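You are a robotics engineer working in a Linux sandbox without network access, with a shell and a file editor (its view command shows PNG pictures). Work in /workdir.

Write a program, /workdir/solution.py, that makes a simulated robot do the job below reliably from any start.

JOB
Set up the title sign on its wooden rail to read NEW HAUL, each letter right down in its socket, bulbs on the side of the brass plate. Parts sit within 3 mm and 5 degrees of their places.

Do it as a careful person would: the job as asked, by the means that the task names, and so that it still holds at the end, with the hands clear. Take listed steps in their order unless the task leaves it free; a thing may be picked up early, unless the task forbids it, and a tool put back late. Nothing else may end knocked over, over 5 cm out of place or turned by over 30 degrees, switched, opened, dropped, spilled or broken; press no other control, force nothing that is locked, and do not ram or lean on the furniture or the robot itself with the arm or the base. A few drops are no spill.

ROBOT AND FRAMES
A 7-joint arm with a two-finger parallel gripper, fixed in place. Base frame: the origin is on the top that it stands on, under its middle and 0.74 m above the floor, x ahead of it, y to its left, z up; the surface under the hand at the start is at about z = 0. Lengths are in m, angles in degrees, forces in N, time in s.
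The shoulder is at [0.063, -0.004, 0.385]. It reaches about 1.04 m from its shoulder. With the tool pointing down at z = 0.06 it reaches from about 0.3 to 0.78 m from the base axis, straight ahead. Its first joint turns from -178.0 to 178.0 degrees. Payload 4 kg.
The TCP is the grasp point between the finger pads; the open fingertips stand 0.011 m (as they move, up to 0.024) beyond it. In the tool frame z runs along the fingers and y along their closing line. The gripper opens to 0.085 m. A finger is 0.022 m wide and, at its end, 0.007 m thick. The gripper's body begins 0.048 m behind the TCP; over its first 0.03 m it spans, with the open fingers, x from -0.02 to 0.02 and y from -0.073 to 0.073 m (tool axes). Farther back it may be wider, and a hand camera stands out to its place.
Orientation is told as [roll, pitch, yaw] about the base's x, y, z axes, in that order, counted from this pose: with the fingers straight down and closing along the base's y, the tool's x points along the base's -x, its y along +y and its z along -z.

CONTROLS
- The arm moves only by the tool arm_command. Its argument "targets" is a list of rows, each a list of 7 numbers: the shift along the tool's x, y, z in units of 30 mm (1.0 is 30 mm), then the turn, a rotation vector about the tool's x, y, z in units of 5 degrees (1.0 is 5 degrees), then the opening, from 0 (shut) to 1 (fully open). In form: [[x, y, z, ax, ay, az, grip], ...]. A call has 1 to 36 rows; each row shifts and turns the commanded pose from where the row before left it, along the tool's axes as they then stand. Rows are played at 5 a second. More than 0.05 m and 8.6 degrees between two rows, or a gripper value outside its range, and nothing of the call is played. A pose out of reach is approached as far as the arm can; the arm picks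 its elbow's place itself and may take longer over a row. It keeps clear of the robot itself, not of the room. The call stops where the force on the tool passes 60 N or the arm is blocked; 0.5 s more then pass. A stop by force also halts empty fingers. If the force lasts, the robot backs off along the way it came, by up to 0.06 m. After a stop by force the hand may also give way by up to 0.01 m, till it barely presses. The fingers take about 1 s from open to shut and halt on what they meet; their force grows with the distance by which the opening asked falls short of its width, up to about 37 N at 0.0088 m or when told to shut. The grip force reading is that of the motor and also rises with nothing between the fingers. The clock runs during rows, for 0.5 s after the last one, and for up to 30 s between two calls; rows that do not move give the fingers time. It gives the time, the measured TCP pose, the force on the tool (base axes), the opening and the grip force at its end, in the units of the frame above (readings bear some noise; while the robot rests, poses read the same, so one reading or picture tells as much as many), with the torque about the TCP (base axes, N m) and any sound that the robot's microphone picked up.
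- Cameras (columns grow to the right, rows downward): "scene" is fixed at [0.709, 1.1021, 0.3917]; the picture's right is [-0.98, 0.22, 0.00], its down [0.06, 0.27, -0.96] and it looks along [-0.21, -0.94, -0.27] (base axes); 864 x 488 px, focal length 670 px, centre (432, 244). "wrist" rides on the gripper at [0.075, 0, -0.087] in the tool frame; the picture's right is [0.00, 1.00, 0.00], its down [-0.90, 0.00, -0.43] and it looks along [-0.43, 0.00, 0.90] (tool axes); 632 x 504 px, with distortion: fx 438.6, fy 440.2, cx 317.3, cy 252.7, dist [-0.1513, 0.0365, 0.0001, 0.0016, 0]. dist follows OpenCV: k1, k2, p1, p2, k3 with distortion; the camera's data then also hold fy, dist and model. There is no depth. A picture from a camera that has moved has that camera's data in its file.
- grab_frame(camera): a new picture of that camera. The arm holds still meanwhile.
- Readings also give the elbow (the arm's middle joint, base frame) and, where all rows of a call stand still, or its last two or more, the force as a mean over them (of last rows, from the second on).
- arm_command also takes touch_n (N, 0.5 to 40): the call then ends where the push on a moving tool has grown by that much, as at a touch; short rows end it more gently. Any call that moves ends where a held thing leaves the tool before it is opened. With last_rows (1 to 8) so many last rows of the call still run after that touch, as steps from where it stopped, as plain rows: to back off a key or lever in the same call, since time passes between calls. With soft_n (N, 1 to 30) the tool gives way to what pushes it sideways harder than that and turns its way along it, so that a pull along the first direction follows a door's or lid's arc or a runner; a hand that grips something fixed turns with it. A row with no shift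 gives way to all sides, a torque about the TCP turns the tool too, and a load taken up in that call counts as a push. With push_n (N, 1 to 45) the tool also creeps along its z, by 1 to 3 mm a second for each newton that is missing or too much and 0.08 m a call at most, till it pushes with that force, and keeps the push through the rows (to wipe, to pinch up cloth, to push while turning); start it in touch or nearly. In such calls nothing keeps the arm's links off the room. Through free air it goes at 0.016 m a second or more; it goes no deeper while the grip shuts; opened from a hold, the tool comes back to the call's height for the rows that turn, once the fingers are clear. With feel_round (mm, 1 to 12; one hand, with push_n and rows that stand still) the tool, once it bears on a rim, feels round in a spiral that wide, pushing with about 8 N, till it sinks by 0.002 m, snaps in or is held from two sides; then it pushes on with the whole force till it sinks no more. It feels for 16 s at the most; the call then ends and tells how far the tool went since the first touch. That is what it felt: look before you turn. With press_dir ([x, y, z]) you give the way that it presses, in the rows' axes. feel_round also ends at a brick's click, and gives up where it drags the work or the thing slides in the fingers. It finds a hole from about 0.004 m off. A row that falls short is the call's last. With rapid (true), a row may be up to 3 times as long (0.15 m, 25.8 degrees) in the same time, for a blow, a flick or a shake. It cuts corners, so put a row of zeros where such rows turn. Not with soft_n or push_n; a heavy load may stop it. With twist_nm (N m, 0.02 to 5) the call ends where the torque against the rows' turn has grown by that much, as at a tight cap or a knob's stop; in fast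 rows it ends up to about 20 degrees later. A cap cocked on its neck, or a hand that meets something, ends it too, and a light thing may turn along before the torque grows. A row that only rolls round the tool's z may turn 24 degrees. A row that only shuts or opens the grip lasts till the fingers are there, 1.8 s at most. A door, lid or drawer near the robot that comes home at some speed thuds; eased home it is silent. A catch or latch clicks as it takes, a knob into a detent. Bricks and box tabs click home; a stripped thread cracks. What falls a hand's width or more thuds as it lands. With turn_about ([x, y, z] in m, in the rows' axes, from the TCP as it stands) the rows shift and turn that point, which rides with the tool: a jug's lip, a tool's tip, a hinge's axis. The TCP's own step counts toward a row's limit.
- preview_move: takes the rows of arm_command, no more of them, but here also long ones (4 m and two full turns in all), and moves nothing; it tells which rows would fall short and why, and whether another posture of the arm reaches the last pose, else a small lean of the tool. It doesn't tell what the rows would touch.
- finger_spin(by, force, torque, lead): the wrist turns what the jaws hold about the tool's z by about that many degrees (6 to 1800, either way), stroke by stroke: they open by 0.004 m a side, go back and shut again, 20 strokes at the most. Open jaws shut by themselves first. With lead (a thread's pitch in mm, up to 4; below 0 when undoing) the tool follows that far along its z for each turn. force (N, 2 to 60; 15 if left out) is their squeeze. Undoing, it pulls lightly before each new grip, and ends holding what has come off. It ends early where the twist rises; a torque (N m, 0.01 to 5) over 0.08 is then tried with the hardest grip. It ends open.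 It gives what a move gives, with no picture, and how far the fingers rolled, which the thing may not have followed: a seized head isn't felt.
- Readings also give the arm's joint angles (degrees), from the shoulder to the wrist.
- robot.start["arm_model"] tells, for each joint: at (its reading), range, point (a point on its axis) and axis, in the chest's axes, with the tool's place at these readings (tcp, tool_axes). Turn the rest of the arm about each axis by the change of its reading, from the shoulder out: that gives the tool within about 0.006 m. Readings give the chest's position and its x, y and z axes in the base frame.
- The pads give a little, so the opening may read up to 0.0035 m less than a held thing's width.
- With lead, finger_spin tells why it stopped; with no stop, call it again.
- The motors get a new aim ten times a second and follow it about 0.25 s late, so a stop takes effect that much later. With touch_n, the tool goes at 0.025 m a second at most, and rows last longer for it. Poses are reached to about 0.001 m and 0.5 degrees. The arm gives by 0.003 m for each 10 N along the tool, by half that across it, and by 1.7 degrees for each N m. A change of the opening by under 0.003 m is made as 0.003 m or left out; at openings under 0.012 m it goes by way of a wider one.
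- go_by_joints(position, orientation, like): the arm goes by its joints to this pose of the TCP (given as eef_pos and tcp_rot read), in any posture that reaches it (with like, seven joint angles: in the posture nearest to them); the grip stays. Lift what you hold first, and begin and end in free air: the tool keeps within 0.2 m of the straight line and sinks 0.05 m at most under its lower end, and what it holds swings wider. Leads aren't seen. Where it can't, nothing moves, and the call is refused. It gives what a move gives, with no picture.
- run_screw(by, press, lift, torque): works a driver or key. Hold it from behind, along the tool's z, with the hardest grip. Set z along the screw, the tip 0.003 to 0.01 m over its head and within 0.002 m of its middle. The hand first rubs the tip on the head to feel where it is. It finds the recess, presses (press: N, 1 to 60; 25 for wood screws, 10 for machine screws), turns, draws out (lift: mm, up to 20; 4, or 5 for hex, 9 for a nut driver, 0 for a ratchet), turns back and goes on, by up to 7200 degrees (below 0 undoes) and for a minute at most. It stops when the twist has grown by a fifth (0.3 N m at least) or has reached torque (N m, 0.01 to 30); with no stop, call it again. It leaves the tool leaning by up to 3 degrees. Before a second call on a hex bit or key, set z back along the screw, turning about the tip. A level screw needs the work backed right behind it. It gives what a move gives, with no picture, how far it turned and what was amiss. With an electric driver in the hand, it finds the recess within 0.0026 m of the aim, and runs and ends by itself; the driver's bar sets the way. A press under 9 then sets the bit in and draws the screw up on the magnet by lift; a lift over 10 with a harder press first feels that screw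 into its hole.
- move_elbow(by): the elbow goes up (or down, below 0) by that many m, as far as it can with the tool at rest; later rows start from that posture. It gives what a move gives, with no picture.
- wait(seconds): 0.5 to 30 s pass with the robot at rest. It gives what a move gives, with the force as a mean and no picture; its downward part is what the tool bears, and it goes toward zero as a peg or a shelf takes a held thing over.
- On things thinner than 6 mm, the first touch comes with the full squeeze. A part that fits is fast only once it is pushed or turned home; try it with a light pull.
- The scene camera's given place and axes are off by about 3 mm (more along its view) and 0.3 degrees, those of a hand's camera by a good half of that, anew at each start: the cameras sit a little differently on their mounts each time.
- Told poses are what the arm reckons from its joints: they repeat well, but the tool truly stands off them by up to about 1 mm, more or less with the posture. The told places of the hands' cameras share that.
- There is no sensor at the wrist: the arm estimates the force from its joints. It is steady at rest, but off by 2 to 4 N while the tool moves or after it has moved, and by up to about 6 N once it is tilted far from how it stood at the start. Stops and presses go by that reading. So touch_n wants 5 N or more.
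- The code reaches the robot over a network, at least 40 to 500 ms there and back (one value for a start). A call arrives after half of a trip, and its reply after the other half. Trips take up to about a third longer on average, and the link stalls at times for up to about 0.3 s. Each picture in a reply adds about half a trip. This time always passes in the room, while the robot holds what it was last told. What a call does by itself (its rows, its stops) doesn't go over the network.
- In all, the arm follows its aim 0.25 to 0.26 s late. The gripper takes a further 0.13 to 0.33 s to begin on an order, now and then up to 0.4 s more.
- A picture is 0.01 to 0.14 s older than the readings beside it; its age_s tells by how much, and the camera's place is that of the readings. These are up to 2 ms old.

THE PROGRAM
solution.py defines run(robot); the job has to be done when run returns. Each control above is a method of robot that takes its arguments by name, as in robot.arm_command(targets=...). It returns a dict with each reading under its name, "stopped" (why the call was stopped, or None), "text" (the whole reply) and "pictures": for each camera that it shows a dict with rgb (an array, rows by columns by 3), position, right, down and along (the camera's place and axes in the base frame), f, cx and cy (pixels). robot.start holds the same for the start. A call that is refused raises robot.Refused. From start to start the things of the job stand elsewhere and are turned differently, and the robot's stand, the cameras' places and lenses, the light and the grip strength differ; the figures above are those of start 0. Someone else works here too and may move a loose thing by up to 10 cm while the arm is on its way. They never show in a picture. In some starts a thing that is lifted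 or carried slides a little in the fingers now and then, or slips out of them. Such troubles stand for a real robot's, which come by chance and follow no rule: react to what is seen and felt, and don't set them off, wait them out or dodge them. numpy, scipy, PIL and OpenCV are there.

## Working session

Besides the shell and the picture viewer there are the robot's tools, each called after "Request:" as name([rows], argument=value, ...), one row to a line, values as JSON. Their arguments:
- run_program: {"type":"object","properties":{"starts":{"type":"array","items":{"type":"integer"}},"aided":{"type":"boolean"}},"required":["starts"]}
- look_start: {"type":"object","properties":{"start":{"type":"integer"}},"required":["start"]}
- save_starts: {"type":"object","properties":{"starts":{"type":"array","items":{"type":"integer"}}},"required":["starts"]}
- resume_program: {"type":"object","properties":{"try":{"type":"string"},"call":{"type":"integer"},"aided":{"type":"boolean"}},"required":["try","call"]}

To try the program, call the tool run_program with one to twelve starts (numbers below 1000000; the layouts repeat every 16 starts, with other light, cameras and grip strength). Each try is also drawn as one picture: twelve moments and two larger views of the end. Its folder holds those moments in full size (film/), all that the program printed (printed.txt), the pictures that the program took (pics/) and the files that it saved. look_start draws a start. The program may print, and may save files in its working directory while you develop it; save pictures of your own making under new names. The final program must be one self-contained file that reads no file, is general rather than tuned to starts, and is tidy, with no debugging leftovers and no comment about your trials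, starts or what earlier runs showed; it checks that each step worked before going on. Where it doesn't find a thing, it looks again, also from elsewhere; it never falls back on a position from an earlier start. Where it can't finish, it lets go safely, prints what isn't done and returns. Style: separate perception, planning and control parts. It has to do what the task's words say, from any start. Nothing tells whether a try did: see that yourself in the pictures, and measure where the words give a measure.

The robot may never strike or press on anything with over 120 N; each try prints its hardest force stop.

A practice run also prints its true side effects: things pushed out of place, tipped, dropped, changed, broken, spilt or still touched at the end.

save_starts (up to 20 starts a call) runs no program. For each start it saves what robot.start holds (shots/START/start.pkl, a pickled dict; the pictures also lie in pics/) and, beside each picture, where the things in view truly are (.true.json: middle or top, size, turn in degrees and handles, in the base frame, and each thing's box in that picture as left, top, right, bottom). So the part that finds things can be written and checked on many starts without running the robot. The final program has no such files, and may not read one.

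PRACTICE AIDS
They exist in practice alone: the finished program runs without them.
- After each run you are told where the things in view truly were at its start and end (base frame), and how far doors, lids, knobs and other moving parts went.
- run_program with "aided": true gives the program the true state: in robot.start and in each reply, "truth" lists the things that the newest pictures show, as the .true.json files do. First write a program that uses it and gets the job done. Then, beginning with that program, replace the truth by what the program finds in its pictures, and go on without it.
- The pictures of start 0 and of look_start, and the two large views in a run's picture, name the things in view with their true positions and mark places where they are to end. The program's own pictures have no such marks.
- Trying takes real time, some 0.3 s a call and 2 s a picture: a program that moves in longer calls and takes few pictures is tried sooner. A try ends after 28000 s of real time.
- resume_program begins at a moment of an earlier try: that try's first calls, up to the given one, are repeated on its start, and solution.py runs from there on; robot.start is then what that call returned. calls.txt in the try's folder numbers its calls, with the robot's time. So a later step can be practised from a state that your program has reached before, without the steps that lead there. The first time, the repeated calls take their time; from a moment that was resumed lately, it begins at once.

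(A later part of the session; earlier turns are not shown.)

```bash
cd /workdir && ls && wc -l src/* && cat dev/build.sh && cat src/a_geometry.py src/b_models.py
```

```text
dev
pics
runs
shots
solution.py
src
start0
v
  137 src/a_geometry.py
  108 src/b_models.py
  279 src/c_perception.py
  444 src/d_parts.py
  360 src/e_planning.py
  138 src/f_control.py
  321 src/g_job.py
 1787 total
#!/bin/bash
cd /workdir; cat src/*.py "$@" > solution.py; python -c "import solution" && wc -l solution.py
"""Sets up the title sign: NEW HAUL on the wooden rail, bulbs towards the brass plate.

Parts of this file: geometry and part models, perception, planning, control, the job.
Poses are 4 x 4 matrices in the base frame, lengths are in m and angles in degrees.
"""
import itertools
from contextlib import suppress
from dataclasses import dataclass, field, replace
from functools import lru_cache

import cv2
import numpy as np
from scipy import ndimage
from scipy.spatial import cKDTree
from scipy.spatial.transform import Rotation

MM = 0.001


# ======================================================================================
# Geometry
# ======================================================================================

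def shift(x=0.0, y=0.0, z=0.0):
    pose = np.eye(4)
    pose[:3, 3] = x, y, z
    return pose


def turn(x=0.0, y=0.0, z=0.0):
    """The pose of a turn by the rotation vector (x, y, z)."""
    pose = np.eye(4)
    pose[:3, :3] = cv2.Rodrigues(np.radians(np.array([x, y, z], float)))[0]
    return pose


def inverse(pose):
    result = np.eye(4)
    result[:3, :3] = pose[:3, :3].T
    result[:3, 3] = -pose[:3, :3].T @ pose[:3, 3]
    return result


def carry(pose, points):
    return np.asarray(points) @ pose[:3, :3].T + pose[:3, 3]


def nudge(pose, step):
    """The pose shifted by step[:3] and turned by step[3:], along its own axes."""
    return pose @ shift(*step[:3]) @ turn(*step[3:])


def offset(pose, other):
    """The step that nudges pose onto other."""
    relative = inverse(pose) @ other
    return np.r_[relative[:3, 3], Rotation.from_matrix(relative[:3, :3]).as_rotvec(degrees=True)]


def apart(pose, other):
    """Distance and angle between two poses."""
    step = offset(pose, other)
    return np.linalg.norm(step[:3]), np.linalg.norm(step[3:])


def heading(vector):
    return np.degrees(np.arctan2(vector[1], vector[0]))


def wrap(angle):
    return (angle + 180.0) % 360.0 - 180.0


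def unit(vectors):
    return vectors / np.maximum(np.linalg.norm(vectors, axis=-1, keepdims=True), 1e-12)


class Solid:
    """A convex prism: a polygon in the x-z plane, drawn out from y0 to y1."""

    def __init__(self, polygon, y0, y1):
        polygon = np.asarray(polygon, float)
        self.corners = np.array([(x, y, z) for y in (y0, y1) for x, z in polygon])
        normals, levels = [(0, -1, 0), (0, 1, 0)], [-y0, y1]
        for a, b in zip(polygon, np.roll(polygon, -1, 0)):
            if np.linalg.norm(b - a) > 1e-7:
                normal = unit(np.array([b[1] - a[1], a[0] - b[0]]))
                normal *= np.sign(normal @ (a - polygon.mean(0)))
                normals.append((normal[0], 0, normal[1]))
                levels.append(normal @ a)
        self.normals, self.levels = np.array(normals, float), np.array(levels)

    def crossed(self, eye, points, margin=0.0):
        """How far each sight line from eye to a point runs inside the solid, grown by a margin."""
        lines = points - eye
        rate = lines @ self.normals.T
        rate[np.abs(rate) < 1e-12] = 1e-12
        at = (self.levels + margin - self.normals @ eye) / rate
        enter = np.where(rate < 0, at, 0.0).max(1).clip(0, None)
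        leave = np.where(rate > 0, at, 1.0).min(1).clip(None, 1)
        return (leave - enter).clip(0, None) * np.linalg.norm(lines, axis=1)

    def distance(self, points):
        """A lower bound of each point's distance from the solid, below 0 inside."""
        return (points @ self.normals.T - self.levels).max(-1)


def box(x0, x1, y0, y1, z0, z1):
    return Solid([(x0, z0), (x1, z0), (x1, z1), (x0, z1)], y0, y1)


def ring(points):
    return list(zip(points, points[1:] + points[:1]))


def circle(radius, step=30):
    return np.array([carry(turn(z=angle), (radius, 0, 0)) for angle in range(0, 360, step)])


def rectangle(x0, x1, y0, y1, z):
    return ring([(x0, y0, z), (x1, y0, z), (x1, y1, z), (x0, y1, z)])


def prism_edges(polygon, y0, y1):
    return (ring([(x, y0, z) for x, z in polygon]) + ring([(x, y1, z) for x, z in polygon])
            + [((x, y0, z), (x, y1, z)) for x, z in polygon])


def trapezoids(loops):
    """Cuts an outline with holes into level trapezoids."""
    sides = [(a, b) for loop in loops for a, b in ring(loop) if a[1] != b[1]]
    levels = sorted({z for loop in loops for _, z in loop})
    for low, high in zip(levels, levels[1:]):
        cuts = sorted(([a[0] + (b[0] - a[0]) * (z - a[1]) / (b[1] - a[1]) for z in (low, high)]
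                       for a, b in sides if min(a[1], b[1]) <= low and max(a[1], b[1]) >= high), key=sum)
        for left, right in zip(cuts[::2], cuts[1::2]):
            yield [(left[0], low), (right[0], low), (right[1], high), (left[1], high)]


# ======================================================================================
# Part models. A part's x runs the way one reads, its y to the back, its z up.
# ======================================================================================

def mirrored(half):
    return half + [(-x, z) for x, z in reversed(half) if x]


def paired(half):
    return half + [(-x, z) for x, z in half if x]


class Letter:
    """A coloured letter with bulbs on its front, on a black foot. Figures come in mm."""
    HEIGHT, THICKNESS = 72 * MM, 18 * MM
    FOOT_LENGTH, FOOT_WIDTH, FOOT_HEIGHT = 48 * MM, 24 * MM, 16 * MM
    BULB_RADIUS = 2.8 * MM
    MIDDLE = np.array([0, 0, 36 * MM])

    def __init__(self, name, colour, socket, outline, bulbs, grips):
        self.name, self.colour, self.socket = name, colour, socket * MM
        loops = [[(x * MM, z * MM) for x, z in loop] for loop in outline]
        half = self.THICKNESS / 2
        x, y = self.FOOT_LENGTH / 2, self.FOOT_WIDTH / 2
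        foot = [(-x, 2 * MM), (x, 2 * MM), (x, self.FOOT_HEIGHT), (-x, self.FOOT_HEIGHT)]
        self.foot = Solid(foot, -y, y)
        self.strokes = [Solid(piece, -half, half) for piece in trapezoids(loops)]
        self.solids = [self.foot] + self.strokes
        self.pieces = np.array([solid.corners for solid in self.solids])
        self.hull = [box(-x, x, -y, y, 0, self.FOOT_HEIGHT), box(-x, x, -y, half, 0, self.HEIGHT)]
        self.edges = np.array(sum((prism_edges(loop, -half, half) for loop in loops), prism_edges(foot, -y, y)))
        self.bulbs = np.array([(x * MM, -half - 1.8 * MM, z * MM) for x, z in bulbs])
        self.grips = [(x * MM, z * MM) for x, z in grips]
        self.corners = np.unique(self.edges.reshape(-1, 3), axis=0)
        self.seat = shift(self.socket, 0, Rail.HEIGHT - Rail.SOCKET_DEPTH)


class Rail:
    LENGTH, WIDTH, HEIGHT = 430 * MM, 70 * MM, 30 * MM
    SOCKET_LENGTH, SOCKET_WIDTH, SOCKET_DEPTH = 49.2 * MM, 25.2 * MM, 12 * MM
    MIDDLE = np.array([0, 0, 15 * MM])
    name = "rail"

    def __init__(self, sockets):
        x, y, top, floor = self.LENGTH / 2, self.WIDTH / 2, self.HEIGHT, self.HEIGHT - self.SOCKET_DEPTH
        dx, dy = self.SOCKET_LENGTH / 2, self.SOCKET_WIDTH / 2
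        edges = prism_edges([(-x, 3 * MM), (x, 3 * MM), (x, top), (-x, top)], -y, y)
        for at in sockets:
            edges += rectangle(at - dx, at + dx, -dy, dy, top) + rectangle(at - dx, at + dx, -dy, dy, floor)
            edges += rectangle(at - 12 * MM, at + 12 * MM, -4 * MM, 4 * MM, floor + 0.3 * MM)
        self.edges = np.array(edges)
        walls = np.array([-x] + [at + side for at in sockets for side in (-dx, dx)] + [x]).reshape(-1, 2)
        self.solids = [box(-x, x, -y, y, 3 * MM, floor), box(-x, x, -y, -dy, floor, top),
                       box(-x, x, dy, y, floor, top)] + [box(a, b, -dy, dy, floor, top) for a, b in walls]
        self.hull = [box(-x, x, -y, y, 0, top)]
        self.contacts = np.array([(at, 0, floor) for at in sockets])


class Hand:
    """The gripper's shape at an opening, in the tool frame."""
    FULL_OPENING = 85 * MM
    CAMERA, CAMERA_SLANT = np.array([75, 0, -87]) * MM, 25.5

    def __init__(self, opening):
        h = opening / MM / 2
        tip = np.sqrt(57.1 ** 2 - (h - 5.5) ** 2) - 33.1
        finger = [(11, [(h, tip), (h + 7, tip), (h + 7, tip - 38), (h, tip - 38)]),
                  (8, [(h + 7, tip - 3), (h + 14, tip - 6), (h + 18, tip - 38), (h + 7, tip - 38)]),
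                  (20, [(h + 1, tip - 39), (h + 18, tip - 36), (40, -90), (6, -90)]),
                  (14, [(h + 14, tip - 39), (h + 34, tip - 40), (72, -82), (40, -90)])]
        links = [(depth, [(side * y, z) for y, z in corners]) for depth, corners in finger for side in (-1, 1)]
        self.tip = tip * MM
        self.pieces = np.array([[(x, y, z) for x in (-depth, depth) for y, z in corners] for depth, corners in links]) * MM
        self.hull = [box(*np.c_[pad.min(0), pad.max(0)].ravel()) for pad in self.pieces[:2]]
        points = [(x, *point) for depth, corners in links for x in (-depth, 0, depth) for a, b in ring(corners)
                  for point in np.linspace(a, b, 2 + int(np.hypot(*np.subtract(a, b)) / 11))[1:]]
        for z, radius in ((-80, 25), (-103, 39), (-137, 49), (-180, 49), (-230, 49), (-300, 52)):
            points += [(radius * np.cos(a), radius * np.sin(a), z) for a in np.radians(range(0, 360, 24))]
        points += itertools.product((58, 78, 98), (-16, 0, 16), (-80, -100, -120))
        points += itertools.product((-58, -35), (-16, 0, 16), (-83, -121))
        points += itertools.product((-20, 0, 20), (-12, 0, 12), (-62,))
        self.surface = np.array(points) * MM


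COLUMN = [(16.5, z) for z in (21.5, 36.3, 51, 65.7)]
LEFT_COLUMN = [(-x, z) for x, z in COLUMN]
WORD = [
    Letter("N", "red", -177,
           [[(-22, 16), (-11, 16), (-11, 53), (11, 16), (22, 16), (22, 72), (11, 72), (11, 36), (-11, 72), (-22, 72)]],
           paired(COLUMN) + [(-5, 51.3), (5, 35.5)], [(0, 55), (-8, 57), (9, 57)]),
    Letter("E", "orange", -123,
           [[(-22, 16), (21, 16), (21, 27), (-11, 27), (-11, 38.5), (15, 38.5), (15, 49.5), (-11, 49.5),
             (-11, 61.3), (21, 61.3), (21, 72), (-22, 72)]],
           LEFT_COLUMN + [(-1, 66), (14, 66), (3, 44), (-1, 21.5), (14, 21.5)], [(0, 57), (-9, 57), (7, 57)]),
    Letter("W", "yellow", -69, [mirrored([(0, 40.8), (6, 16), (16, 16), (23, 72), (13, 72), (9, 39.5), (4.5, 58)])],
           paired([(17, 66), (14.6, 45), (11, 23), (0, 51)]), [(0, 55), (-9, 57), (9, 57)]),
    Letter("H", "green", 15, [mirrored([(11, 38.5), (11, 16), (22, 16), (22, 72), (11, 72), (11, 49.5)])],
           paired(COLUMN + [(0, 44)]), [(-6, 55), (6, 55), (-11, 57), (11, 57)]),
    Letter("A", "teal", 69, [mirrored([(7.8, 28.3), (11.2, 16), (22, 16), (7, 72)]), mirrored([(5.2, 38.2), (0, 58.4)])],
           paired([(0, 65.5), (6, 53.5), (10, 38), (0, 32.5), (15, 21.5)]), [(0, 55), (-6, 55), (6, 55)]),
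    Letter("U", "blue", 123, [mirrored([(13, 16), (22, 25), (22, 72), (11, 72), (11, 27)])],
           paired([(16.5, 65.5), (16.5, 49.5), (16.5, 33.5), (7, 21)]), [(-12, 55), (12, 55)]),
    Letter("L", "purple", 177, [[(-22, 16), (20, 16), (20, 27), (-11, 27), (-11, 72), (-22, 72)]],
           LEFT_COLUMN + [(-1, 21.5), (14, 21.5)], [(-12, 55), (-16, 57)]),
]
RAIL = Rail([letter.socket for letter in WORD])
```

```bash
cd /workdir && cat src/c_perception.py
```

```text
# ======================================================================================
# Perception: pictures
# ======================================================================================

# Colours are told by their tint, log(red / green) and log(blue / green), counted from the table's.
TABLE_TINT = np.array([0.14, -0.28])
TINTS = {
    "wood": [(-0.06, 0.2), (0.14, 0.18), (0.35, 0), (0.6, -0.3), (0.3, -0.5), (0.13, -0.2), (0.04, 0)],
    "table": [(-0.1, 0.13), (-0.03, 0.13), (0.05, 0.02), (0.1, -0.08), (0.08, -0.17), (-0.02, -0.17)],
    "red": [(0.38, 0.05), (0.62, 0.14), (0.62, 0.28), (3, 0.3), (3, -0.8), (0.9, -0.35), (0.45, -0.08)],
    "orange": [(0.24, -0.03), (0.33, 0), (0.75, -0.5), (1.2, -3), (0.45, -3), (0.31, -0.5)],
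    "yellow": [(-0.04, -0.25), (0.08, -0.25), (0.18, -0.4), (0.35, -3), (-0.1, -3)],
    "green": [(-0.28, 0), (-0.15, -0.15), (-1.5, -3), (-3, -1.1)],
    "teal": [(-0.35, 0.05), (-0.35, 0.27), (-3, 0.55), (-3, -0.45)],
    "blue": [(-0.1, 0.47), (-0.3, 0.37), (-3, 1.2), (-1.5, 2.5), (-0.15, 0.9)],
    "purple": [(-0.02, 0.45), (0.16, 0.3), (0.4, 0.58), (1.2, 1.6), (1.2, 3), (0.2, 1.6)],
    "pink": [(0.2, 0.2), (0.38, 0.09), (0.6, 0.16), (0.6, 0.3), (0.9, 0.5), (0.8, 0.7), (0.25, 0.4)],
}
KINDS = ["hidden", "other", "dark"] + list(TINTS)
HIDDEN, OTHER, DARK, WOOD, TABLE = range(5)
TINT_CHART = np.full((601, 601), OTHER, np.uint8)
for kind, outline in TINTS.items():
    cv2.fillPoly(TINT_CHART, [np.int32(np.array(outline) * 100 + 300.5)], KINDS.index(kind))


class View:
    """A picture without distortion, with its camera's pose and the kind of thing at each pixel."""

    def __init__(self, picture, tool=None, opening=None):
        height, width = picture["rgb"].shape[:2]
        border = 40 if "dist" in picture else 0
        self.size = width + 2 * border, height + 2 * border
        self.focal, self.centre = picture["f"], np.array(self.size) / 2
        lens = np.array([[self.focal, 0, picture["cx"] - 0.5],
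                         [0, picture.get("fy", self.focal), picture["cy"] - 0.5], [0, 0, 1]])
        self.pinhole = np.array([[self.focal, 0, self.centre[0]], [0, self.focal, self.centre[1]], [0, 0, 1]])
        u, v = cv2.initUndistortRectifyMap(lens, np.array(picture.get("dist", [0.0] * 5)), None, self.pinhole,
                                           self.size, cv2.CV_32FC1)
        self.image = cv2.remap(picture["rgb"].astype(np.float32), u, v, cv2.INTER_CUBIC,
                               borderMode=cv2.BORDER_REPLICATE).clip(0, 255)
        self.pose = shift(*picture["position"])
        axes = np.array([picture["right"], picture["down"], picture["along"]]).T
        self.pose[:3, :3] = Rotation.from_matrix(axes).as_matrix()
        self.eye, self.tool = self.pose[:3, 3], tool
        self.outside = (u < 2) | (u > width - 3) | (v < 2) | (v > height - 3)
        self.hand = None if tool is None else Hand(opening)
        self.hidden = self.outside if tool is None else self.outside | self.cover(carry(tool, self.hand.pieces), 3)
        self.bare_kinds, self.level = self._classify()
        self.kinds = np.where(self.hidden, HIDDEN, self.bare_kinds).astype(np.uint8)

    def _classify(self):
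        smooth = cv2.GaussianBlur(self.image, (0, 0), 0.9) + 3
        tint, value = np.log(smooth[..., [0, 2]] / smooth[..., [1]]), smooth.max(2)
        table_tint, level = TABLE_TINT, 140.0
        for reach in (0.14, 0.08):
            alike = (np.abs(tint - table_tint).max(2) < reach) & (value > 70) & ~self.hidden
            if alike.mean() > 0.05:
                table_tint, level = np.median(tint[alike], 0), np.median(value[alike])
        tint, value = tint - table_tint, value / level
        cell = np.int32(tint.clip(-2.9, 2.9) * 100 + 300.5)
        kinds = TINT_CHART[cell[..., 1], cell[..., 0]]
        reddish = (kinds == KINDS.index("red")) | (kinds == KINDS.index("orange"))
        kinds[reddish & (value < 0.6) & (np.linalg.norm(tint, axis=2) < 0.7)] = WOOD
        kinds[(kinds == WOOD) & (value > 0.9)] = OTHER
        kinds[value < np.choose(kinds.clip(WOOD - 1, TABLE + 1) - WOOD + 1, (0.4, 0.18, 0.3, 0.13))] = DARK
        kinds[self.outside] = HIDDEN
        return kinds, level

    def texture(self):
        """The products xx, xy and yy of the picture's slopes, with the dark parts brought up."""
        smooth = cv2.GaussianBlur(np.sqrt(self.image * np.float32(self.level)), (0, 0), 1.5)
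        y, x = np.gradient(smooth, axis=(0, 1))
        return np.dstack([(x * x).sum(2), (x * y).sum(2), (y * y).sum(2)])

    def project(self, points):
        local = carry(inverse(self.pose), points)
        return self.centre + self.focal * local[..., :2] / np.maximum(local[..., 2:], 5 * MM)

    def scale(self, point):
        """Pixels per m at a point."""
        return self.focal / max((point - self.eye) @ self.pose[:3, 2], 5 * MM)

    def ground(self, pixel, z):
        """Where a pixel's sight line comes down to the height z."""
        ray = self.pose[:3, :3] @ np.r_[(pixel - self.centre) / self.focal, 1]
        return self.eye + ray * (z - self.eye[2]) / min(ray[2], -1e-3)

    def cover(self, pieces, grow=0):
        """The pixels that convex pieces, given by their corners, cover."""
        mask = paint(np.zeros(self.size[::-1], np.uint8), self.project(pieces))
        return cv2.dilate(mask, np.ones((2 * grow + 1, 2 * grow + 1), np.uint8)).astype(bool)

    def read(self, layer, pixels, beyond=0):
        """A layer's values at the given pixels."""
        column, row = np.moveaxis(np.rint(pixels).astype(int), -1, 0)
        inside = (column >= 0) & (column < self.size[0]) & (row >= 0) & (row < self.size[1])
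        return np.where(inside, layer[row.clip(0, self.size[1] - 1), column.clip(0, self.size[0] - 1)], beyond)

    def hide(self, pieces):
        self.hidden = self.hidden | self.cover(pieces, 4)
        self.kinds[self.hidden] = HIDDEN

    def mapping(self, grid, z):
        """The homography from the cells of a grid at the height z to pixels."""
        plane = np.array([[grid.cell, 0, grid.corner[0]], [0, grid.cell, grid.corner[1]], [0, 0, z], [0, 0, 1]])
        return self.pinhole @ (inverse(self.pose) @ plane)[:3]

    def from_above(self, layer, grid, z):
        """A layer as it lies on a grid at the height z."""
        mapping = self.mapping(grid, z)
        result = cv2.warpPerspective(layer, mapping, (grid.count, grid.count), flags=cv2.INTER_NEAREST | cv2.WARP_INVERSE_MAP)
        steps = np.arange(grid.count)
        return result * (mapping[2, 0] * steps + mapping[2, 1] * steps[:, None] + mapping[2, 2] > 0.02)


class Grid:
    """Square cells over the table; rows run along y and columns along x."""

    def __init__(self, centre, side, cell):
        self.cell, self.count = cell, int(side / cell)
        self.corner = np.asarray(centre[:2]) - side / 2

    def index(self, points):
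        return (np.asarray(points)[..., :2] - self.corner) / self.cell

    def point(self, row, column):
        return self.corner + self.cell * np.stack([column, row], -1)


def paint(canvas, outlines, value=1):
    """Fills the convex hull of each set of pixels."""
    for outline in np.int32(np.clip(outlines, -9999, 9999) * 16):
        cv2.fillConvexPoly(canvas, cv2.convexHull(outline), value, cv2.LINE_8, 4)
    return canvas


# ======================================================================================
# Perception: fitting a part's edges to pictures
# ======================================================================================

class Trace:
    """Points on the edges of a part that a view shows, and the picture's contrast across each."""
    STEP = 0.5

    def __init__(self, view, part, pose, reach, screens, held):
        ends = view.project(carry(pose, part.edges))
        lengths = np.linalg.norm(ends[:, 1] - ends[:, 0], axis=1)
        counts = np.where(lengths < 7, 0, ((lengths - 4) // 4).clip(1, 60)).astype(int)
        edge = np.repeat(np.arange(len(counts)), counts)
        place = (np.arange(len(edge)) - np.repeat(counts.cumsum() - counts, counts) + 0.5) / counts[edge]
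        place = (3 + place * (lengths[edge] - 6)) / lengths[edge]
        points = part.edges[edge, 0] + (part.edges[edge, 1] - part.edges[edge, 0]) * place[:, None]
        along = unit(ends[:, 1] - ends[:, 0])[edge]
        across = np.c_[-along[:, 1], along[:, 0]]
        pixels = view.project(carry(pose, points))
        keep = in_sight(view, part, pose, points, [(view.hand, view.tool)] if held else screens)
        for side in (-3, 3):
            keep &= ~view.read(view.outside if held else view.hidden, pixels + side * across, True)
        keep[keep] = self._alone(pixels[keep], along[keep], across[keep])
        self.view, self.reach = view, reach
        self.points, self.pixels, self.across = points[keep], pixels[keep], across[keep]
        self.offsets = np.arange(-reach - 2, reach + 2.01, self.STEP)
        self.contrast = self._profile(along[keep])

    @staticmethod
    def _alone(pixels, along, across):
        """Which points have no parallel edge so near that the two blur into one."""
        i, j = cKDTree(pixels).query_pairs(5, output_type="ndarray").T
        gap = np.abs(((pixels[i] - pixels[j]) * across[i]).sum(1))
        crowded = (gap > 0.05) & (gap < 3.5) & (np.abs((along[i] * along[j]).sum(1)) > 0.9)
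        return ~np.isin(np.arange(len(pixels)), np.r_[i[crowded], j[crowded]])

    def _profile(self, along):
        if not len(along):
            return np.zeros((0, len(self.offsets)))
        spots = (self.pixels[:, None, None] + self.across[:, None, None] * self.offsets[:, None, None]
                 + along[:, None, None] * np.arange(-2, 3)[:, None]).astype(np.float32).reshape(len(along), -1, 2)
        values = cv2.remap(self.view.image, spots, None, cv2.INTER_LINEAR, borderMode=cv2.BORDER_REPLICATE)
        values = values.reshape(len(along), -1, 5, 3).mean(2)
        return np.linalg.norm(ndimage.gaussian_filter1d(values, 1.4, axis=1, order=1), axis=2) / self.STEP

    def matches(self):
        """How far across each point the picture's edge lies, and how plain it is, from 0 to 1."""
        left, middle, right = self.contrast[:, :-2], self.contrast[:, 1:-1], self.contrast[:, 2:]
        offsets = self.offsets[1:-1]
        merit = middle * ((middle > left) & (middle >= right) & (middle > 2) & (np.abs(offsets) <= self.reach))
        best = np.arange(len(merit)), (merit * np.exp(-0.85 * (offsets / self.reach) ** 2)).argmax(1)
        bend = np.minimum(left[best] - 2 * middle[best] + right[best], -1e-6)
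        fine = (0.5 * (left[best] - right[best]) / bend).clip(-1, 1)
        return offsets[best[1]] + self.STEP * fine, (merit[best] / 6).clip(0, 1)

    def rates(self, pivot, relative):
        """By how many pixels each point moves across for a unit of each kind of nudge of the pivot."""
        moved = [self.view.project(carry(nudge(pivot, step) @ relative, self.points)) for step in np.eye(6) * 1e-4]
        return ((np.array(moved) - self.pixels) * self.across).sum(2).T / 1e-4


def in_sight(view, part, pose, points, screens=()):
    """Which points of a part neither it nor the screens, (part, pose) pairs, hide."""
    eye = carry(inverse(pose), view.eye)
    seen = sum(solid.crossed(eye, points) for solid in part.solids) < 0.2 * MM
    for screen, screen_pose in screens:
        into = inverse(screen_pose)
        for solid in screen.hull:
            seen &= solid.crossed(carry(into, view.eye), carry(into @ pose, points), 1.5 * MM) == 0
    return seen


def nudges(*ranges):
    """The poses of all nudges from six lists of values, in mm and degrees."""
    steps = np.stack(np.meshgrid(*ranges, indexing="ij"), -1)
    poses = np.zeros(steps.shape[:-1] + (4, 4))
    poses[..., :3, :3] = Rotation.from_rotvec(steps[..., 3:].reshape(-1, 3), degrees=True).as_matrix().reshape(poses.shape[:-2] + (3, 3))
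    poses[..., :3, 3], poses[..., 3, 3] = steps[..., :3] * MM, 1
    return poses.squeeze()


def rank_by_edges(part, pose, views, trials, screens=(), held=False):
    """From a lattice of trial poses near a pose, those that lay the edges on the most contrast, the best first."""
    flat = trials.reshape(-1, 4, 4).astype(np.float32)
    merit = np.zeros(len(flat))
    for view in views:
        trace = Trace(view, part, pose, 2, screens, held)
        if len(trace.points):
            points = np.float32(np.c_[trace.points, np.ones(len(trace.points))])
            spots = np.float32(view.pinhole @ inverse(view.pose)[:3]) @ flat @ points.T
            pixels = np.moveaxis(spots[:, :2] / np.maximum(spots[:, 2:], 5 * MM), 1, 2)
            xx, xy, yy = np.moveaxis(cv2.remap(view.texture(), pixels, None, cv2.INTER_LINEAR), 2, 0)
            x, y = np.float32(trace.across.T)
            merit += np.tanh(np.sqrt((xx * x * x + 2 * xy * x * y + yy * y * y).clip(0, None)) / 2.5).sum(1)
    merit = merit.reshape(trials.shape[:-2])
    peaks = merit == ndimage.maximum_filter(merit, 3)
    return trials[peaks][np.argsort(-merit[peaks])]


def fit_edges(part, pose, views, spread, screens=(), held=False, reaches=(5, 4, 3, 2, 2)):
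    """Fits a pose to the pictures; spread tells how large each kind of nudge may be.

    The nudges are along the part's axes, or the tool's for a part that is held. Since the camera's
    told place is a little off, each of several views may also have the part a little aside.
    Gives the pose, the share of the edge points in sight that lie on a picture's edge,
    and each view paired with the pose as it has it.
    """
    pivot = views[0].tool if held else pose
    first, relative, asides = pivot, inverse(pivot) @ pose, np.zeros((len(views), 2))
    stiffness = np.diag(1 / np.square(np.r_[spread, np.full(asides.size, 1.5 * MM if len(views) > 1 else 1e-6)]))
    support = 0.0
    for reach in reaches:
        matches, rates = [], []
        for number, view in enumerate(views):
            seen_at = shift(*view.pose[:3, :2] @ asides[number]) @ pivot
            trace = Trace(view, part, seen_at @ relative, reach, screens, held)
            if len(trace.points):
                sideways = np.kron(np.eye(len(views))[number], trace.across * view.scale(pose[:3, 3]))
                matches.append(trace.matches())
                rates.append(np.c_[trace.rates(seen_at, relative), sideways])
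        if not matches:
            break
        (gaps, plain), rates = np.concatenate(matches, axis=1), np.concatenate(rates)
        step, back = np.zeros(len(stiffness)), np.r_[offset(pivot, first), -asides.ravel()]
        for width in (reach / 2, reach / 3, reach / 4):
            weights = plain / (1 + ((gaps - rates @ step) / width) ** 2) / width ** 2 / 4
            step = np.linalg.solve(rates.T @ (rates * weights[:, None]) + stiffness,
                                   rates.T @ (weights * gaps) + stiffness @ back)
        pivot, asides = nudge(pivot, step[:6]), asides + step[6:].reshape(-1, 2)
        support = np.sum((np.abs(gaps - rates @ step) < 1) & (plain > 0)) / max(len(gaps), 30)
    pose = pivot @ relative
    return pose, support, [(view, shift(*view.pose[:3, :2] @ aside) @ pose) for view, aside in zip(views, asides)]


def spread_of(x, y, z, roll, pitch, yaw):
    return np.array([x * MM, y * MM, z * MM, roll, pitch, yaw])


STANDING = spread_of(10, 10, 1.5, 0.3, 0.3, 15)
ANYHOW = spread_of(8, 8, 8, 10, 10, 10)
HELD = spread_of(5, 2, 5, 0.6, 6, 0.6)
```

```bash
cd /workdir && cat src/d_parts.py
```

```text
# ======================================================================================
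# Perception: letters
# ======================================================================================

UPRIGHT = [turn(z=yaw) for yaw in range(0, 360, 6)]
FACES_DOWN = [np.eye(4), turn(x=90), turn(x=-90), turn(y=90), turn(y=-90), turn(x=180)]
FALLEN = [turn(z=yaw) @ face for yaw in range(0, 360, 10) for face in FACES_DOWN]
LEANING = [turn(z=yaw) @ lean @ face for yaw in range(0, 360, 15) for face in FACES_DOWN
           for lean in (turn(x=-28), turn(x=28), turn(y=-28), turn(y=28))]


def resting(letter, point, attitude, z=0.0):
    """The pose with this attitude, its middle over the point and its lowest corner at the height z."""
    pose = shift(*point[:2]) @ attitude @ shift(*-letter.MIDDLE)
    return shift(z=z - carry(pose, letter.hull[0].corners.tolist() + letter.corners.tolist())[:, 2].min()) @ pose


def is_upright(pose, within=6.0):
    return pose[2, 2] > np.cos(np.radians(within))


def grounded(pose):
    """A measured pose set level on the table, if the part stands there."""
    if is_upright(pose, 4) and abs(pose[2, 3]) < 7 * MM:
        return shift(*pose[:2, 3]) @ turn(z=heading(pose[:3, 0]))
    return pose


class Patch:
    """The part of a view round a point, scored for holding a letter's body or its foot."""
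    DENSITY, RADIUS, SPAN = 0.7 / MM, 36, 24

    def __init__(self, view, letter, point, held=False):
        self.view, self.letter = view, letter
        self.zoom = self.DENSITY / view.scale(point)
        self.middle = view.project(point)
        self.half = self.RADIUS + self.SPAN
        body, foot = np.zeros((2, len(KINDS)), np.float32)
        body[[OTHER, DARK, WOOD, TABLE]] = -0.3, -0.5, -0.7, -1.0
        foot[[OTHER, DARK, WOOD, TABLE]] = -0.1, 0.5, -0.1, -0.6
        body[TABLE + 1:], foot[KINDS.index(letter.colour)] = -0.15, -0.1
        body[KINDS.index(letter.colour)] = 1.0
        steps = (np.arange(4 * self.half + 2) - 2 * self.half - 0.5) / 2 / self.zoom
        kinds = view.read(view.bare_kinds if held else view.kinds, self.middle + np.stack(np.meshgrid(steps, steps), -1))
        side = 2 * self.half + 1
        self.scores = cv2.resize(np.dstack([body[kinds], foot[kinds]]), (side, side), interpolation=cv2.INTER_AREA)
        self.scores /= (self.DENSITY * 40 * MM) ** 2
        self.empty = not (kinds != HIDDEN).any()

    def drawing(self, pose, middle, radius):
        outlines = (self.view.project(carry(pose, self.letter.pieces)) - middle) * self.zoom + radius
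        canvas = np.zeros((2 * radius + 1, 2 * radius + 1), np.uint8)
        layers = [(outlines[:1], 2), (outlines[1:], 1)]
        over_foot = carry(inverse(pose), self.view.eye)[2] > self.letter.FOOT_HEIGHT
        for shapes, value in layers if over_foot else layers[::-1]:
            paint(canvas, shapes, value)
        return np.dstack([canvas == 1, canvas == 2]).astype(np.float32)

    def score(self, pose):
        return float((self.drawing(pose, self.middle, self.half) * self.scores).sum())

    def shifted_scores(self, pose, shifts):
        """The scores of a pose after each of many small shifts."""
        middle = carry(pose, self.letter.MIDDLE)
        table = cv2.matchTemplate(self.scores, self.drawing(pose, self.view.project(middle), self.RADIUS), cv2.TM_CCORR)
        cells = (self.view.project(middle + shifts) - self.middle) * self.zoom + self.SPAN
        return ndimage.map_coordinates(table, cells.T[::-1], order=1)


def colour_spots(letter, views, heights):
    """Points where the views show something of a letter's colour and size, the best agreed on first."""
    spots = []
    for number, view in enumerate(views):
        mask = ndimage.binary_opening(view.kinds == KINDS.index(letter.colour), np.ones((2, 2)))
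        mask = cv2.morphologyEx(np.uint8(mask), cv2.MORPH_CLOSE, np.ones((5, 5), np.uint8))
        _, _, stats, centres = cv2.connectedComponentsWithStats(mask)
        for (area, pixel), z in itertools.product(zip(stats[1:, cv2.CC_STAT_AREA], centres[1:]), heights):
            point = view.ground(pixel, z)
            size = area / (view.scale(point) * 40 * MM) ** 2
            if 0.15 < size < 3 and area > 40 and np.hypot(*point[:2]) < 1.1:
                spots.append((number, min(size, 0.8), point))

    def backing(point):
        return sum(max([size * np.exp(-(np.linalg.norm(point - other) / (25 * MM)) ** 2)
                        for source, size, other in spots if source == number], default=0) for number in range(len(views)))

    points = []
    for point in sorted((point for _, _, point in spots), key=backing, reverse=True):
        if all(np.linalg.norm((point - other)[:2]) > 35 * MM for other in points):
            points.append(point)
    return points


def match_outlines(letter, views, point, attitudes, heights):
    """Poses near a point that explain the views' colours, the best first."""
    patches = [patch for patch in (Patch(view, letter, point) for view in views) if not patch.empty]
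    across = np.arange(-24, 25, 2) * MM
    shifts = np.array(list(itertools.product(across, across, heights)))
    ranking = []
    for attitude in attitudes:
        pose = resting(letter, point, attitude)
        scores = sum((patch.shifted_scores(pose, shifts) for patch in patches), np.zeros(len(shifts)))
        ranking.append((scores.max(), shift(*shifts[scores.argmax()]) @ pose))
    return [pose for _, pose in sorted(ranking, key=lambda entry: -entry[0])]


def climb_outline(letter, pose, views, steps, held=False):
    """Nudges a pose about the letter's middle while that explains the views' colours better."""
    patches = [Patch(view, letter, carry(pose, letter.MIDDLE), held) for view in views]
    centre = shift(*letter.MIDDLE)
    best = sum(patch.score(pose) for patch in patches)
    for size in (2, 2, 2, 1, 1, 1, 0.5, 0.5):
        for step in np.diag(steps * size)[steps > 0]:
            for way in (1, -1):
                trial = nudge(pose @ centre, way * step) @ inverse(centre)
                score = sum(patch.score(trial) for patch in patches)
                if score > best:
                    best, pose = score, trial
    return pose


def agreement(letter, showings, screens, held):
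    """How well outline and colour overlap in (view, pose) pairs, from 0 to 1, and how much of it they show."""
    common = either = shown = 0.0
    for view, pose in showings:
        kinds = view.bare_kinds if held else view.kinds
        pieces, middle = carry(pose, letter.pieces[1:]), carry(pose, letter.MIDDLE)
        scale, coloured = view.scale(middle), kinds == KINDS.index(letter.colour)
        slack = max(1, round(scale * MM))
        body, wide = view.cover(pieces), view.cover(pieces, slack)
        core = cv2.erode(np.uint8(body), np.ones((2 * slack + 1,) * 2, np.uint8)).astype(bool) & (kinds != HIDDEN)
        nearer = [carry(other_pose, other.pieces) for other, other_pose in screens if other is not RAIL
                  and np.linalg.norm(carry(other_pose, other.MIDDLE) - view.eye) < np.linalg.norm(middle - view.eye)]
        if nearer:
            core &= ~view.cover(np.concatenate(nearer), slack)
        bulbs = view.project(carry(pose, letter.bulbs[in_sight(view, letter, pose, letter.bulbs)]))
        for bulb in bulbs:
            core = cv2.circle(np.uint8(core), np.int32(bulb + 0.5), round(scale * letter.BULB_RADIUS) + 1, 0, -1).astype(bool)
        blobs = cv2.connectedComponents(np.uint8(coloured))[1]
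        spilt = np.isin(blobs, np.unique(blobs[core & coloured])) & ~wide
        unit_area = (scale * 40 * MM) ** 2
        common += np.sum(core & coloured) / unit_area
        against = np.select([coloured, kinds == TABLE, kinds == OTHER], [1.0, 1.0, 0.6], 0.3)
        either += (against[core].sum() + spilt.sum()) / unit_area
        shown += core.sum() / unit_area
    return common / max(either, 1e-6), shown


def bulb_evidence(letter, showings, screens):
    """Above 0 where bulbs show as (view, pose) pairs have them, below 0 where they should and don't."""
    evidence = 0.0
    for view, pose in showings:
        facing = -unit(carry(inverse(pose), view.eye) - letter.MIDDLE)[1]
        if facing < 0.15:
            continue
        scale = view.scale(carry(pose, letter.MIDDLE))
        pale = cv2.GaussianBlur(view.image.min(2), (0, 0), max(0.6, 0.7 * scale * MM)) / view.level
        pixels = view.project(carry(pose, letter.bulbs))
        inner = cv2.erode(np.uint8(view.cover(carry(pose, letter.pieces))), np.ones((5, 5), np.uint8)).astype(bool)
        usable = in_sight(view, letter, pose, letter.bulbs, screens) & view.read(inner & ~view.hidden, pixels, False)
        angles = np.radians(range(0, 360, 45))
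        round_about = view.read(pale, pixels[:, None] + np.c_[np.cos(angles), np.sin(angles)] * (scale * 3.6 * MM + 1))
        contrast = view.read(pale, pixels) - np.percentile(round_about, 40, axis=1)
        evidence += min(1.0, facing / 0.35) * ((contrast[usable] - 0.08) / 0.05).clip(-1, 1).sum()
    return evidence


@dataclass
class Sighting:
    """A letter's pose and how well pictures bear it out; lead is that over the pose with front and back changed."""
    pose: np.ndarray
    overlap: float
    shown: float
    support: float
    bulbs: float
    lead: float = 0.0

    @property
    def merit(self):
        return self.overlap + 0.5 * self.support + 0.05 * np.tanh(self.bulbs / 6)

    @property
    def good(self):
        """Edges that fit very well make up for a colour that is lost in glare."""
        return self.shown > 0.25 and self.support > 0.55 and self.overlap > np.interp(self.support, (0.72, 0.9), (0.75, 0.25))


def confirm_letter(letter, pose, views, spread, screens=(), held=False):
    """Fits a pose that is about right. Gives a sighting."""
    pose, support, showings = fit_edges(letter, pose, views, spread, screens, held)
    return Sighting(pose, *agreement(letter, showings, screens, held), support, bulb_evidence(letter, showings, screens))


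def settle_front(letter, sighting, views, spread, screens):
    """Of a sighting and the same with front and back changed, the one that bulbs and outline favour."""
    other = confirm_letter(letter, sighting.pose @ turn(z=180), views, spread, screens)
    lead = sighting.bulbs - other.bulbs + 40 * (sighting.overlap - other.overlap)
    return replace(sighting if lead >= 0 else other, lead=abs(lead))


def best_sighting(letter, trials, views, spread, screens):
    """The best sighting from trial poses, or None. Of nearly equal ones the earliest counts."""
    sightings = [confirm_letter(letter, pose, views, spread, screens) for pose in trials]
    if not sightings:
        return None
    merits = np.array([sighting.merit * min(1.0, sighting.shown / 0.4) for sighting in sightings])
    best = sightings[np.argmax(merits > merits.max() - 0.02)]
    best = settle_front(letter, best, views, spread, screens)
    return best if best.good and best.bulbs > -3 else None


def find_standing(letter, views, screens=()):
    """Searches the views for a letter that stands on the table. Gives a sighting, or None."""
    trials = [match_outlines(letter, views, point, UPRIGHT, [0.0])[0] for point in colour_spots(letter, views, [0.045])[:5]]
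    return best_sighting(letter, trials, views, STANDING, screens)


def find_at_socket(letter, seat, views, screens):
    """Looks for a letter in its socket or caught on the rim. Gives a sighting, or None."""
    return best_sighting(letter, [seat @ shift(z=z * MM) for z in (0, 4, 8, 12)], views, ANYHOW * 0.4, screens)


def find_fallen(letter, views, screens=()):
    """Searches the views for a letter that lies, leans or stands on something. Gives a sighting, or None."""
    trials = [climb_outline(letter, pose, views, spread_of(1.5, 1.5, 1.5, 4, 4, 4))
              for point in colour_spots(letter, views, [0.015, 0.03, 0.045, 0.06, 0.075])[:2] for attitudes in (FALLEN, LEANING)
              for pose in match_outlines(letter, views, point, attitudes, np.arange(0, 31, 6) * MM)[:4]]
    return best_sighting(letter, trials, views, ANYHOW, screens)


def find_anyhow(letter, seat, views, screens):
    """The best sighting of a letter in any position, or None. The plainer explanation wins a near tie."""
    sightings = (find_at_socket(letter, seat, views, screens), find_standing(letter, views, screens),
                 find_fallen(letter, views, screens))
    merits = [sighting.merit + bonus if sighting else 0 for sighting, bonus in zip(sightings, (0.04, 0.03, 0))]
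    return sightings[np.argmax(merits)]


DRIFTS = nudges(np.linspace(-9, 9, 19), np.linspace(-9, 9, 19), 0, 0, 0, np.linspace(-9, 9, 7))
SLIDES = nudges(np.arange(-10, 10.1, 0.7), 0, np.arange(-8, 20.1, 1.5), 0, np.arange(-16, 16.1, 1.6), 0)


def track_letter(letter, pose, view, screens):
    """Fits anew a letter that should be within some mm of a pose. Gives a sighting."""
    spread = STANDING if is_upright(pose, 3) else ANYHOW * 0.3
    spot = shift(*carry(pose, letter.MIDDLE))
    trials = rank_by_edges(letter, pose, [view], spot @ DRIFTS @ inverse(spot) @ pose, screens)
    return max((confirm_letter(letter, trial, [view], spread, screens) for trial in [pose, *trials[:3]]),
               key=lambda sighting: sighting.merit)


def match_swings(letter, view, in_hand):
    """Poses that explain a view's colours after a large slide or swing in the plane of the pads."""
    middle, axis = carry(in_hand, letter.MIDDLE), np.round(np.abs(in_hand[1, :3]))
    shifts = np.outer(np.arange(-30, 31, 2) * MM, view.tool[:3, 0])
    for depth in np.array([-12, 0, 12, 24, 36]) * MM:
        centre = view.tool @ shift(*middle + (0, 0, depth))
        patch = Patch(view, letter, centre[:3, 3], held=True)
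        poses = [centre @ turn(y=swing) @ shift(*-middle) @ in_hand for swing in range(-90, 91, 9)]
        scores = np.array([patch.shifted_scores(pose, shifts) for pose in poses])
        for row in np.argsort(-scores.max(1))[:3]:
            pose = shift(*shifts[scores[row].argmax()]) @ poses[row]
            yield climb_outline(letter, pose, [view], np.r_[MM, MM, MM, 2 * axis], held=True)


def find_held(letter, view, expected, firmly):
    """Finds the letter between the jaws, where it may have slid or swung. Gives a sighting.

    firmly says that the expected pose has been measured in the hand before.
    """
    def best_of(poses):
        return max((confirm_letter(letter, pose, [view], HELD, held=True) for pose in poses), key=lambda each: each.merit)

    in_hand = inverse(view.tool) @ expected
    unmoved = confirm_letter(letter, expected, [view], HELD * (0.06 if firmly else 0.3), held=True)
    centred = view.tool @ shift(y=(inverse(view.tool) @ unmoved.pose - in_hand)[1, 3])
    slid = best_of(rank_by_edges(letter, expected, [view], centred @ SLIDES @ in_hand, held=True)[:5])
    if max(slid.support, unmoved.support) < 0.7:
        slid = best_of([slid.pose, *match_swings(letter, view, in_hand)])
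    return slid if slid.merit > unmoved.merit + 0.03 else unmoved


# ======================================================================================
# Perception: the rail and everything else on the table
# ======================================================================================

def find_rail(views, near, screens=(), facing=None):
    """Searches for the rail round a point. Gives its pose, or None.

    Its front is told by the brass plate and the middle socket, or else kept as in the pose facing.
    """
    grid = Grid(near, 1.5, 5 * MM)
    inner, outer = np.zeros((2, len(KINDS)), np.float32)
    inner[[WOOD, OTHER, TABLE]], outer[[WOOD, DARK, TABLE]] = (1, -0.1, -1), (-0.8, -0.4, 0.3)
    seen = [view.from_above(view.kinds, grid, 22 * MM) for view in views]
    layers = sum(np.dstack([inner[kinds], outer[kinds]]) for kinds in seen)
    layers /= np.maximum(sum(kinds != HIDDEN for kinds in seen), 1)[..., None]
    half, best = 50, (-np.inf, None)
    cells = np.stack(np.meshgrid(*[np.arange(-half, half + 1) * grid.cell] * 2), -1)
    for yaw in range(0, 180, 2):
        beyond = (np.abs(cells @ turn(z=yaw)[:2, :2]) - (RAIL.LENGTH / 2, RAIL.WIDTH / 2)).max(2)
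        shape = np.dstack([beyond < 0, (beyond > 6 * MM) & (beyond < 30 * MM)]).astype(np.float32)
        _, score, _, (column, row) = cv2.minMaxLoc(cv2.matchTemplate(layers.astype(np.float32), shape, cv2.TM_CCORR))
        best = max(best, (score, shift(*grid.point(row + half, column + half)) @ turn(z=yaw)), key=lambda entry: entry[0])
    fits = [refit_rail(pose, views, screens, 14) for pose in (best[1], best[1] @ turn(z=180))]
    if facing is None:
        lead = np.subtract(*[brass_evidence(pose, views, screens) for pose, _ in fits])
    else:
        lead = best[1][:3, 0] @ facing[:3, 0]
    pose, support = fits[int(lead < 0)]
    return pose if support > 0.4 and abs(lead) > 0.1 else None


def refit_rail(pose, views, screens, span):
    """Fits the rail's pose where it is at most span mm off. Gives the pose and its support."""
    shifts = np.linspace(-span, span, 21)
    trials = rank_by_edges(RAIL, pose, views, pose @ nudges(shifts, shifts, 0, 0, 0, shifts[::4] / 8), screens)
    fits = [fit_edges(RAIL, trial, views, spread_of(5, 5, 1.5, 0.2, 0.15, 2), screens, reaches=(4, 3, 2, 2))[:2]
            for trial in (pose, *trials[:2])]
    return max(fits, key=lambda fit: fit[1] - 0.1 * apart(pose, fit[0])[0] / (span * MM))


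def brass_evidence(pose, views, screens):
    """How much more golden than the wood the places of the plate and of the middle contact are."""
    plate = np.array([(x, -RAIL.WIDTH / 2, 16 * MM) for x in np.linspace(-35, 35, 9) * MM])
    contact = RAIL.contacts[3] + np.outer(np.linspace(-7, 7, 9) * MM, (1, 0, 0))
    evidence = 0.0
    for view in views:
        gold = (view.image[..., 1] - view.image[..., 2]) / view.level
        for points in (plate, contact):
            pixels = view.project(carry(pose, points))
            usable = in_sight(view, RAIL, pose, points, screens) & ~view.read(view.hidden, pixels, True)
            evidence += (view.read(gold, pixels)[usable] - 0.05).sum() / len(points)
    return evidence


def large_patches(mask, area):
    _, patches, stats, _ = cv2.connectedComponentsWithStats(mask)
    return mask & (stats[patches, cv2.CC_STAT_AREA] > area)


class Clutter:
    """How high unknown things may stand: whatever no picture has shown bare table through."""
    LAYER, LAYERS, SLOPE, FAR = 10 * MM, 44, 2.0, 40 * MM

    def __init__(self, centre):
        self.grid = Grid(centre, 1.4, 5 * MM)
        self.levels = np.full((self.grid.count,) * 2, self.LAYERS, np.uint8)
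        self.paper = np.zeros_like(self.levels)
        self._room = None

    def carve(self, view):
        light = np.log(cv2.GaussianBlur(view.image.sum(2), (0, 0), 1.2) + 30)
        table = (view.kinds == TABLE) & (np.hypot(*np.gradient(light)) < 0.045) & (view.image.max(2) > 0.57 * view.level)
        table = large_patches(cv2.erode(np.uint8(table), np.ones((3, 3), np.uint8)), (0.07 * view.focal / view.eye[2]) ** 2)
        for level in range(self.LAYERS):
            bare = view.from_above(table, self.grid, level * self.LAYER) > 0
            self.levels[bare & (self.levels > level)] = level
        paper = np.uint8((view.kinds == OTHER) & (view.image.min(2) > 0.5 * view.level))
        self.paper |= view.from_above(large_patches(paper, 6000), self.grid, 0.0)
        self._room = None

    def footprint(self, part, pose, margin):
        corners = carry(pose, np.concatenate([solid.corners for solid in part.hull]))
        free = paint(np.ones_like(self.levels), [self.grid.index(corners)], 0)
        return cv2.distanceTransform(free, cv2.DIST_L2, 5) * self.grid.cell <= margin

    def explain(self, part, pose):
        """Takes a known part out of the clutter."""
        self.levels[self.footprint(part, pose, 11 * MM)] = 0
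        self._room = None

    def heights(self):
        """Leaflets are taken to lean back from their foot, and other large things from a hand's height."""
        taken = np.uint8(ndimage.binary_opening(self.levels > 0, np.ones((2, 2))))
        large = cv2.morphologyEx(taken, cv2.MORPH_OPEN, cv2.getStructuringElement(cv2.MORPH_ELLIPSE, (15, 15)))
        depth = cv2.distanceTransform(taken, cv2.DIST_L2, 5) * self.grid.cell
        upright = np.where(cv2.dilate(self.paper & large, np.ones((9, 9), np.uint8)), 0.0, 0.1)
        limit = np.where(cv2.dilate(large, np.ones((7, 7), np.uint8)), upright + self.SLOPE * depth, 0.16)
        return np.minimum(self.levels * self.LAYER, limit) * taken

    def room(self, points):
        """Each point's distance from the clutter, up to FAR; below 0 inside it."""
        if self._room is None:
            heights, layers = self.heights(), []
            for level in range(self.LAYERS):
                free = np.uint8(heights <= level * self.LAYER + MM)
                beside = cv2.distanceTransform(free, cv2.DIST_L2, 5) - cv2.distanceTransform(1 - free, cv2.DIST_L2, 5)
                layers.append((beside * self.grid.cell).clip(-self.FAR, self.FAR))
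            self._room = np.array(layers)
            for below in range(1, 5):
                over = np.hypot(np.array(layers[:-below]).clip(0, None), (below - 0.5) * self.LAYER)
                self._room[below:] = np.minimum(self._room[below:], over)
        column, row = np.moveaxis(self.grid.index(points), -1, 0)
        return ndimage.map_coordinates(self._room, [points[..., 2] / self.LAYER, row, column], order=1, mode="nearest")

    def strangers(self, view, parts, point, radius):
        """Whether a view shows a thing near a point that neither the clutter nor the parts account for."""
        slack = round(4 * MM * view.scale(point))
        known = np.uint8(view.cover(np.array([carry(pose, solid.corners) for part, pose in parts for solid in part.hull])))
        for level in range(15):
            known |= cv2.warpPerspective(np.uint8(self.levels > level), view.mapping(self.grid, level * self.LAYER), view.size)
        known = cv2.dilate(known, np.ones((2 * slack + 1,) * 2, np.uint8))
        strange = np.uint8(~np.isin(view.kinds, (TABLE, DARK, HIDDEN)) & (known == 0))
        rows, columns = np.nonzero(ndimage.binary_opening(view.from_above(strange, self.grid, 0.03), np.ones((3, 3))))
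        return np.sum(np.linalg.norm(self.grid.point(rows, columns) - point[:2], axis=1) < radius) > 12


@dataclass
class Bench:
    """What the pictures have told: the clutter, and the poses of the rail and the letters."""
    clutter: Clutter
    poses: dict = field(default_factory=dict)

    def parts(self, without=None):
        return [(part, pose) for part, pose in self.poses.items() if part is not without]

    def note(self, part, pose):
        self.poses[part] = pose
        self.clutter.explain(part, pose)

    def note_rail(self, pose):
        """The letters that sit in the rail go with it."""
        riders = [letter for letter in WORD if self.is_seated(letter)]
        self.note(RAIL, grounded(pose))
        for letter in riders:
            self.note(letter, self.seat(letter))

    def seat(self, letter):
        return self.poses[RAIL] @ letter.seat

    def is_seated(self, letter):
        return RAIL in self.poses and letter in self.poses and np.allclose(self.poses[letter], self.seat(letter))

    def gaps(self, points, without=None):
        """The distance of each point from each part; the first axis counts the parts."""
        return np.array([np.min([solid.distance(carry(inverse(pose), points)) for solid in part.hull], axis=0)
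                         for part, pose in self.parts(without)]).reshape(-1, *points.shape[:-1])

    def room(self, points, without=None):
        """The distance of each point from the nearest part or clutter."""
        return np.minimum(self.clutter.room(points), self.gaps(points, without).min(0, initial=np.inf))
```

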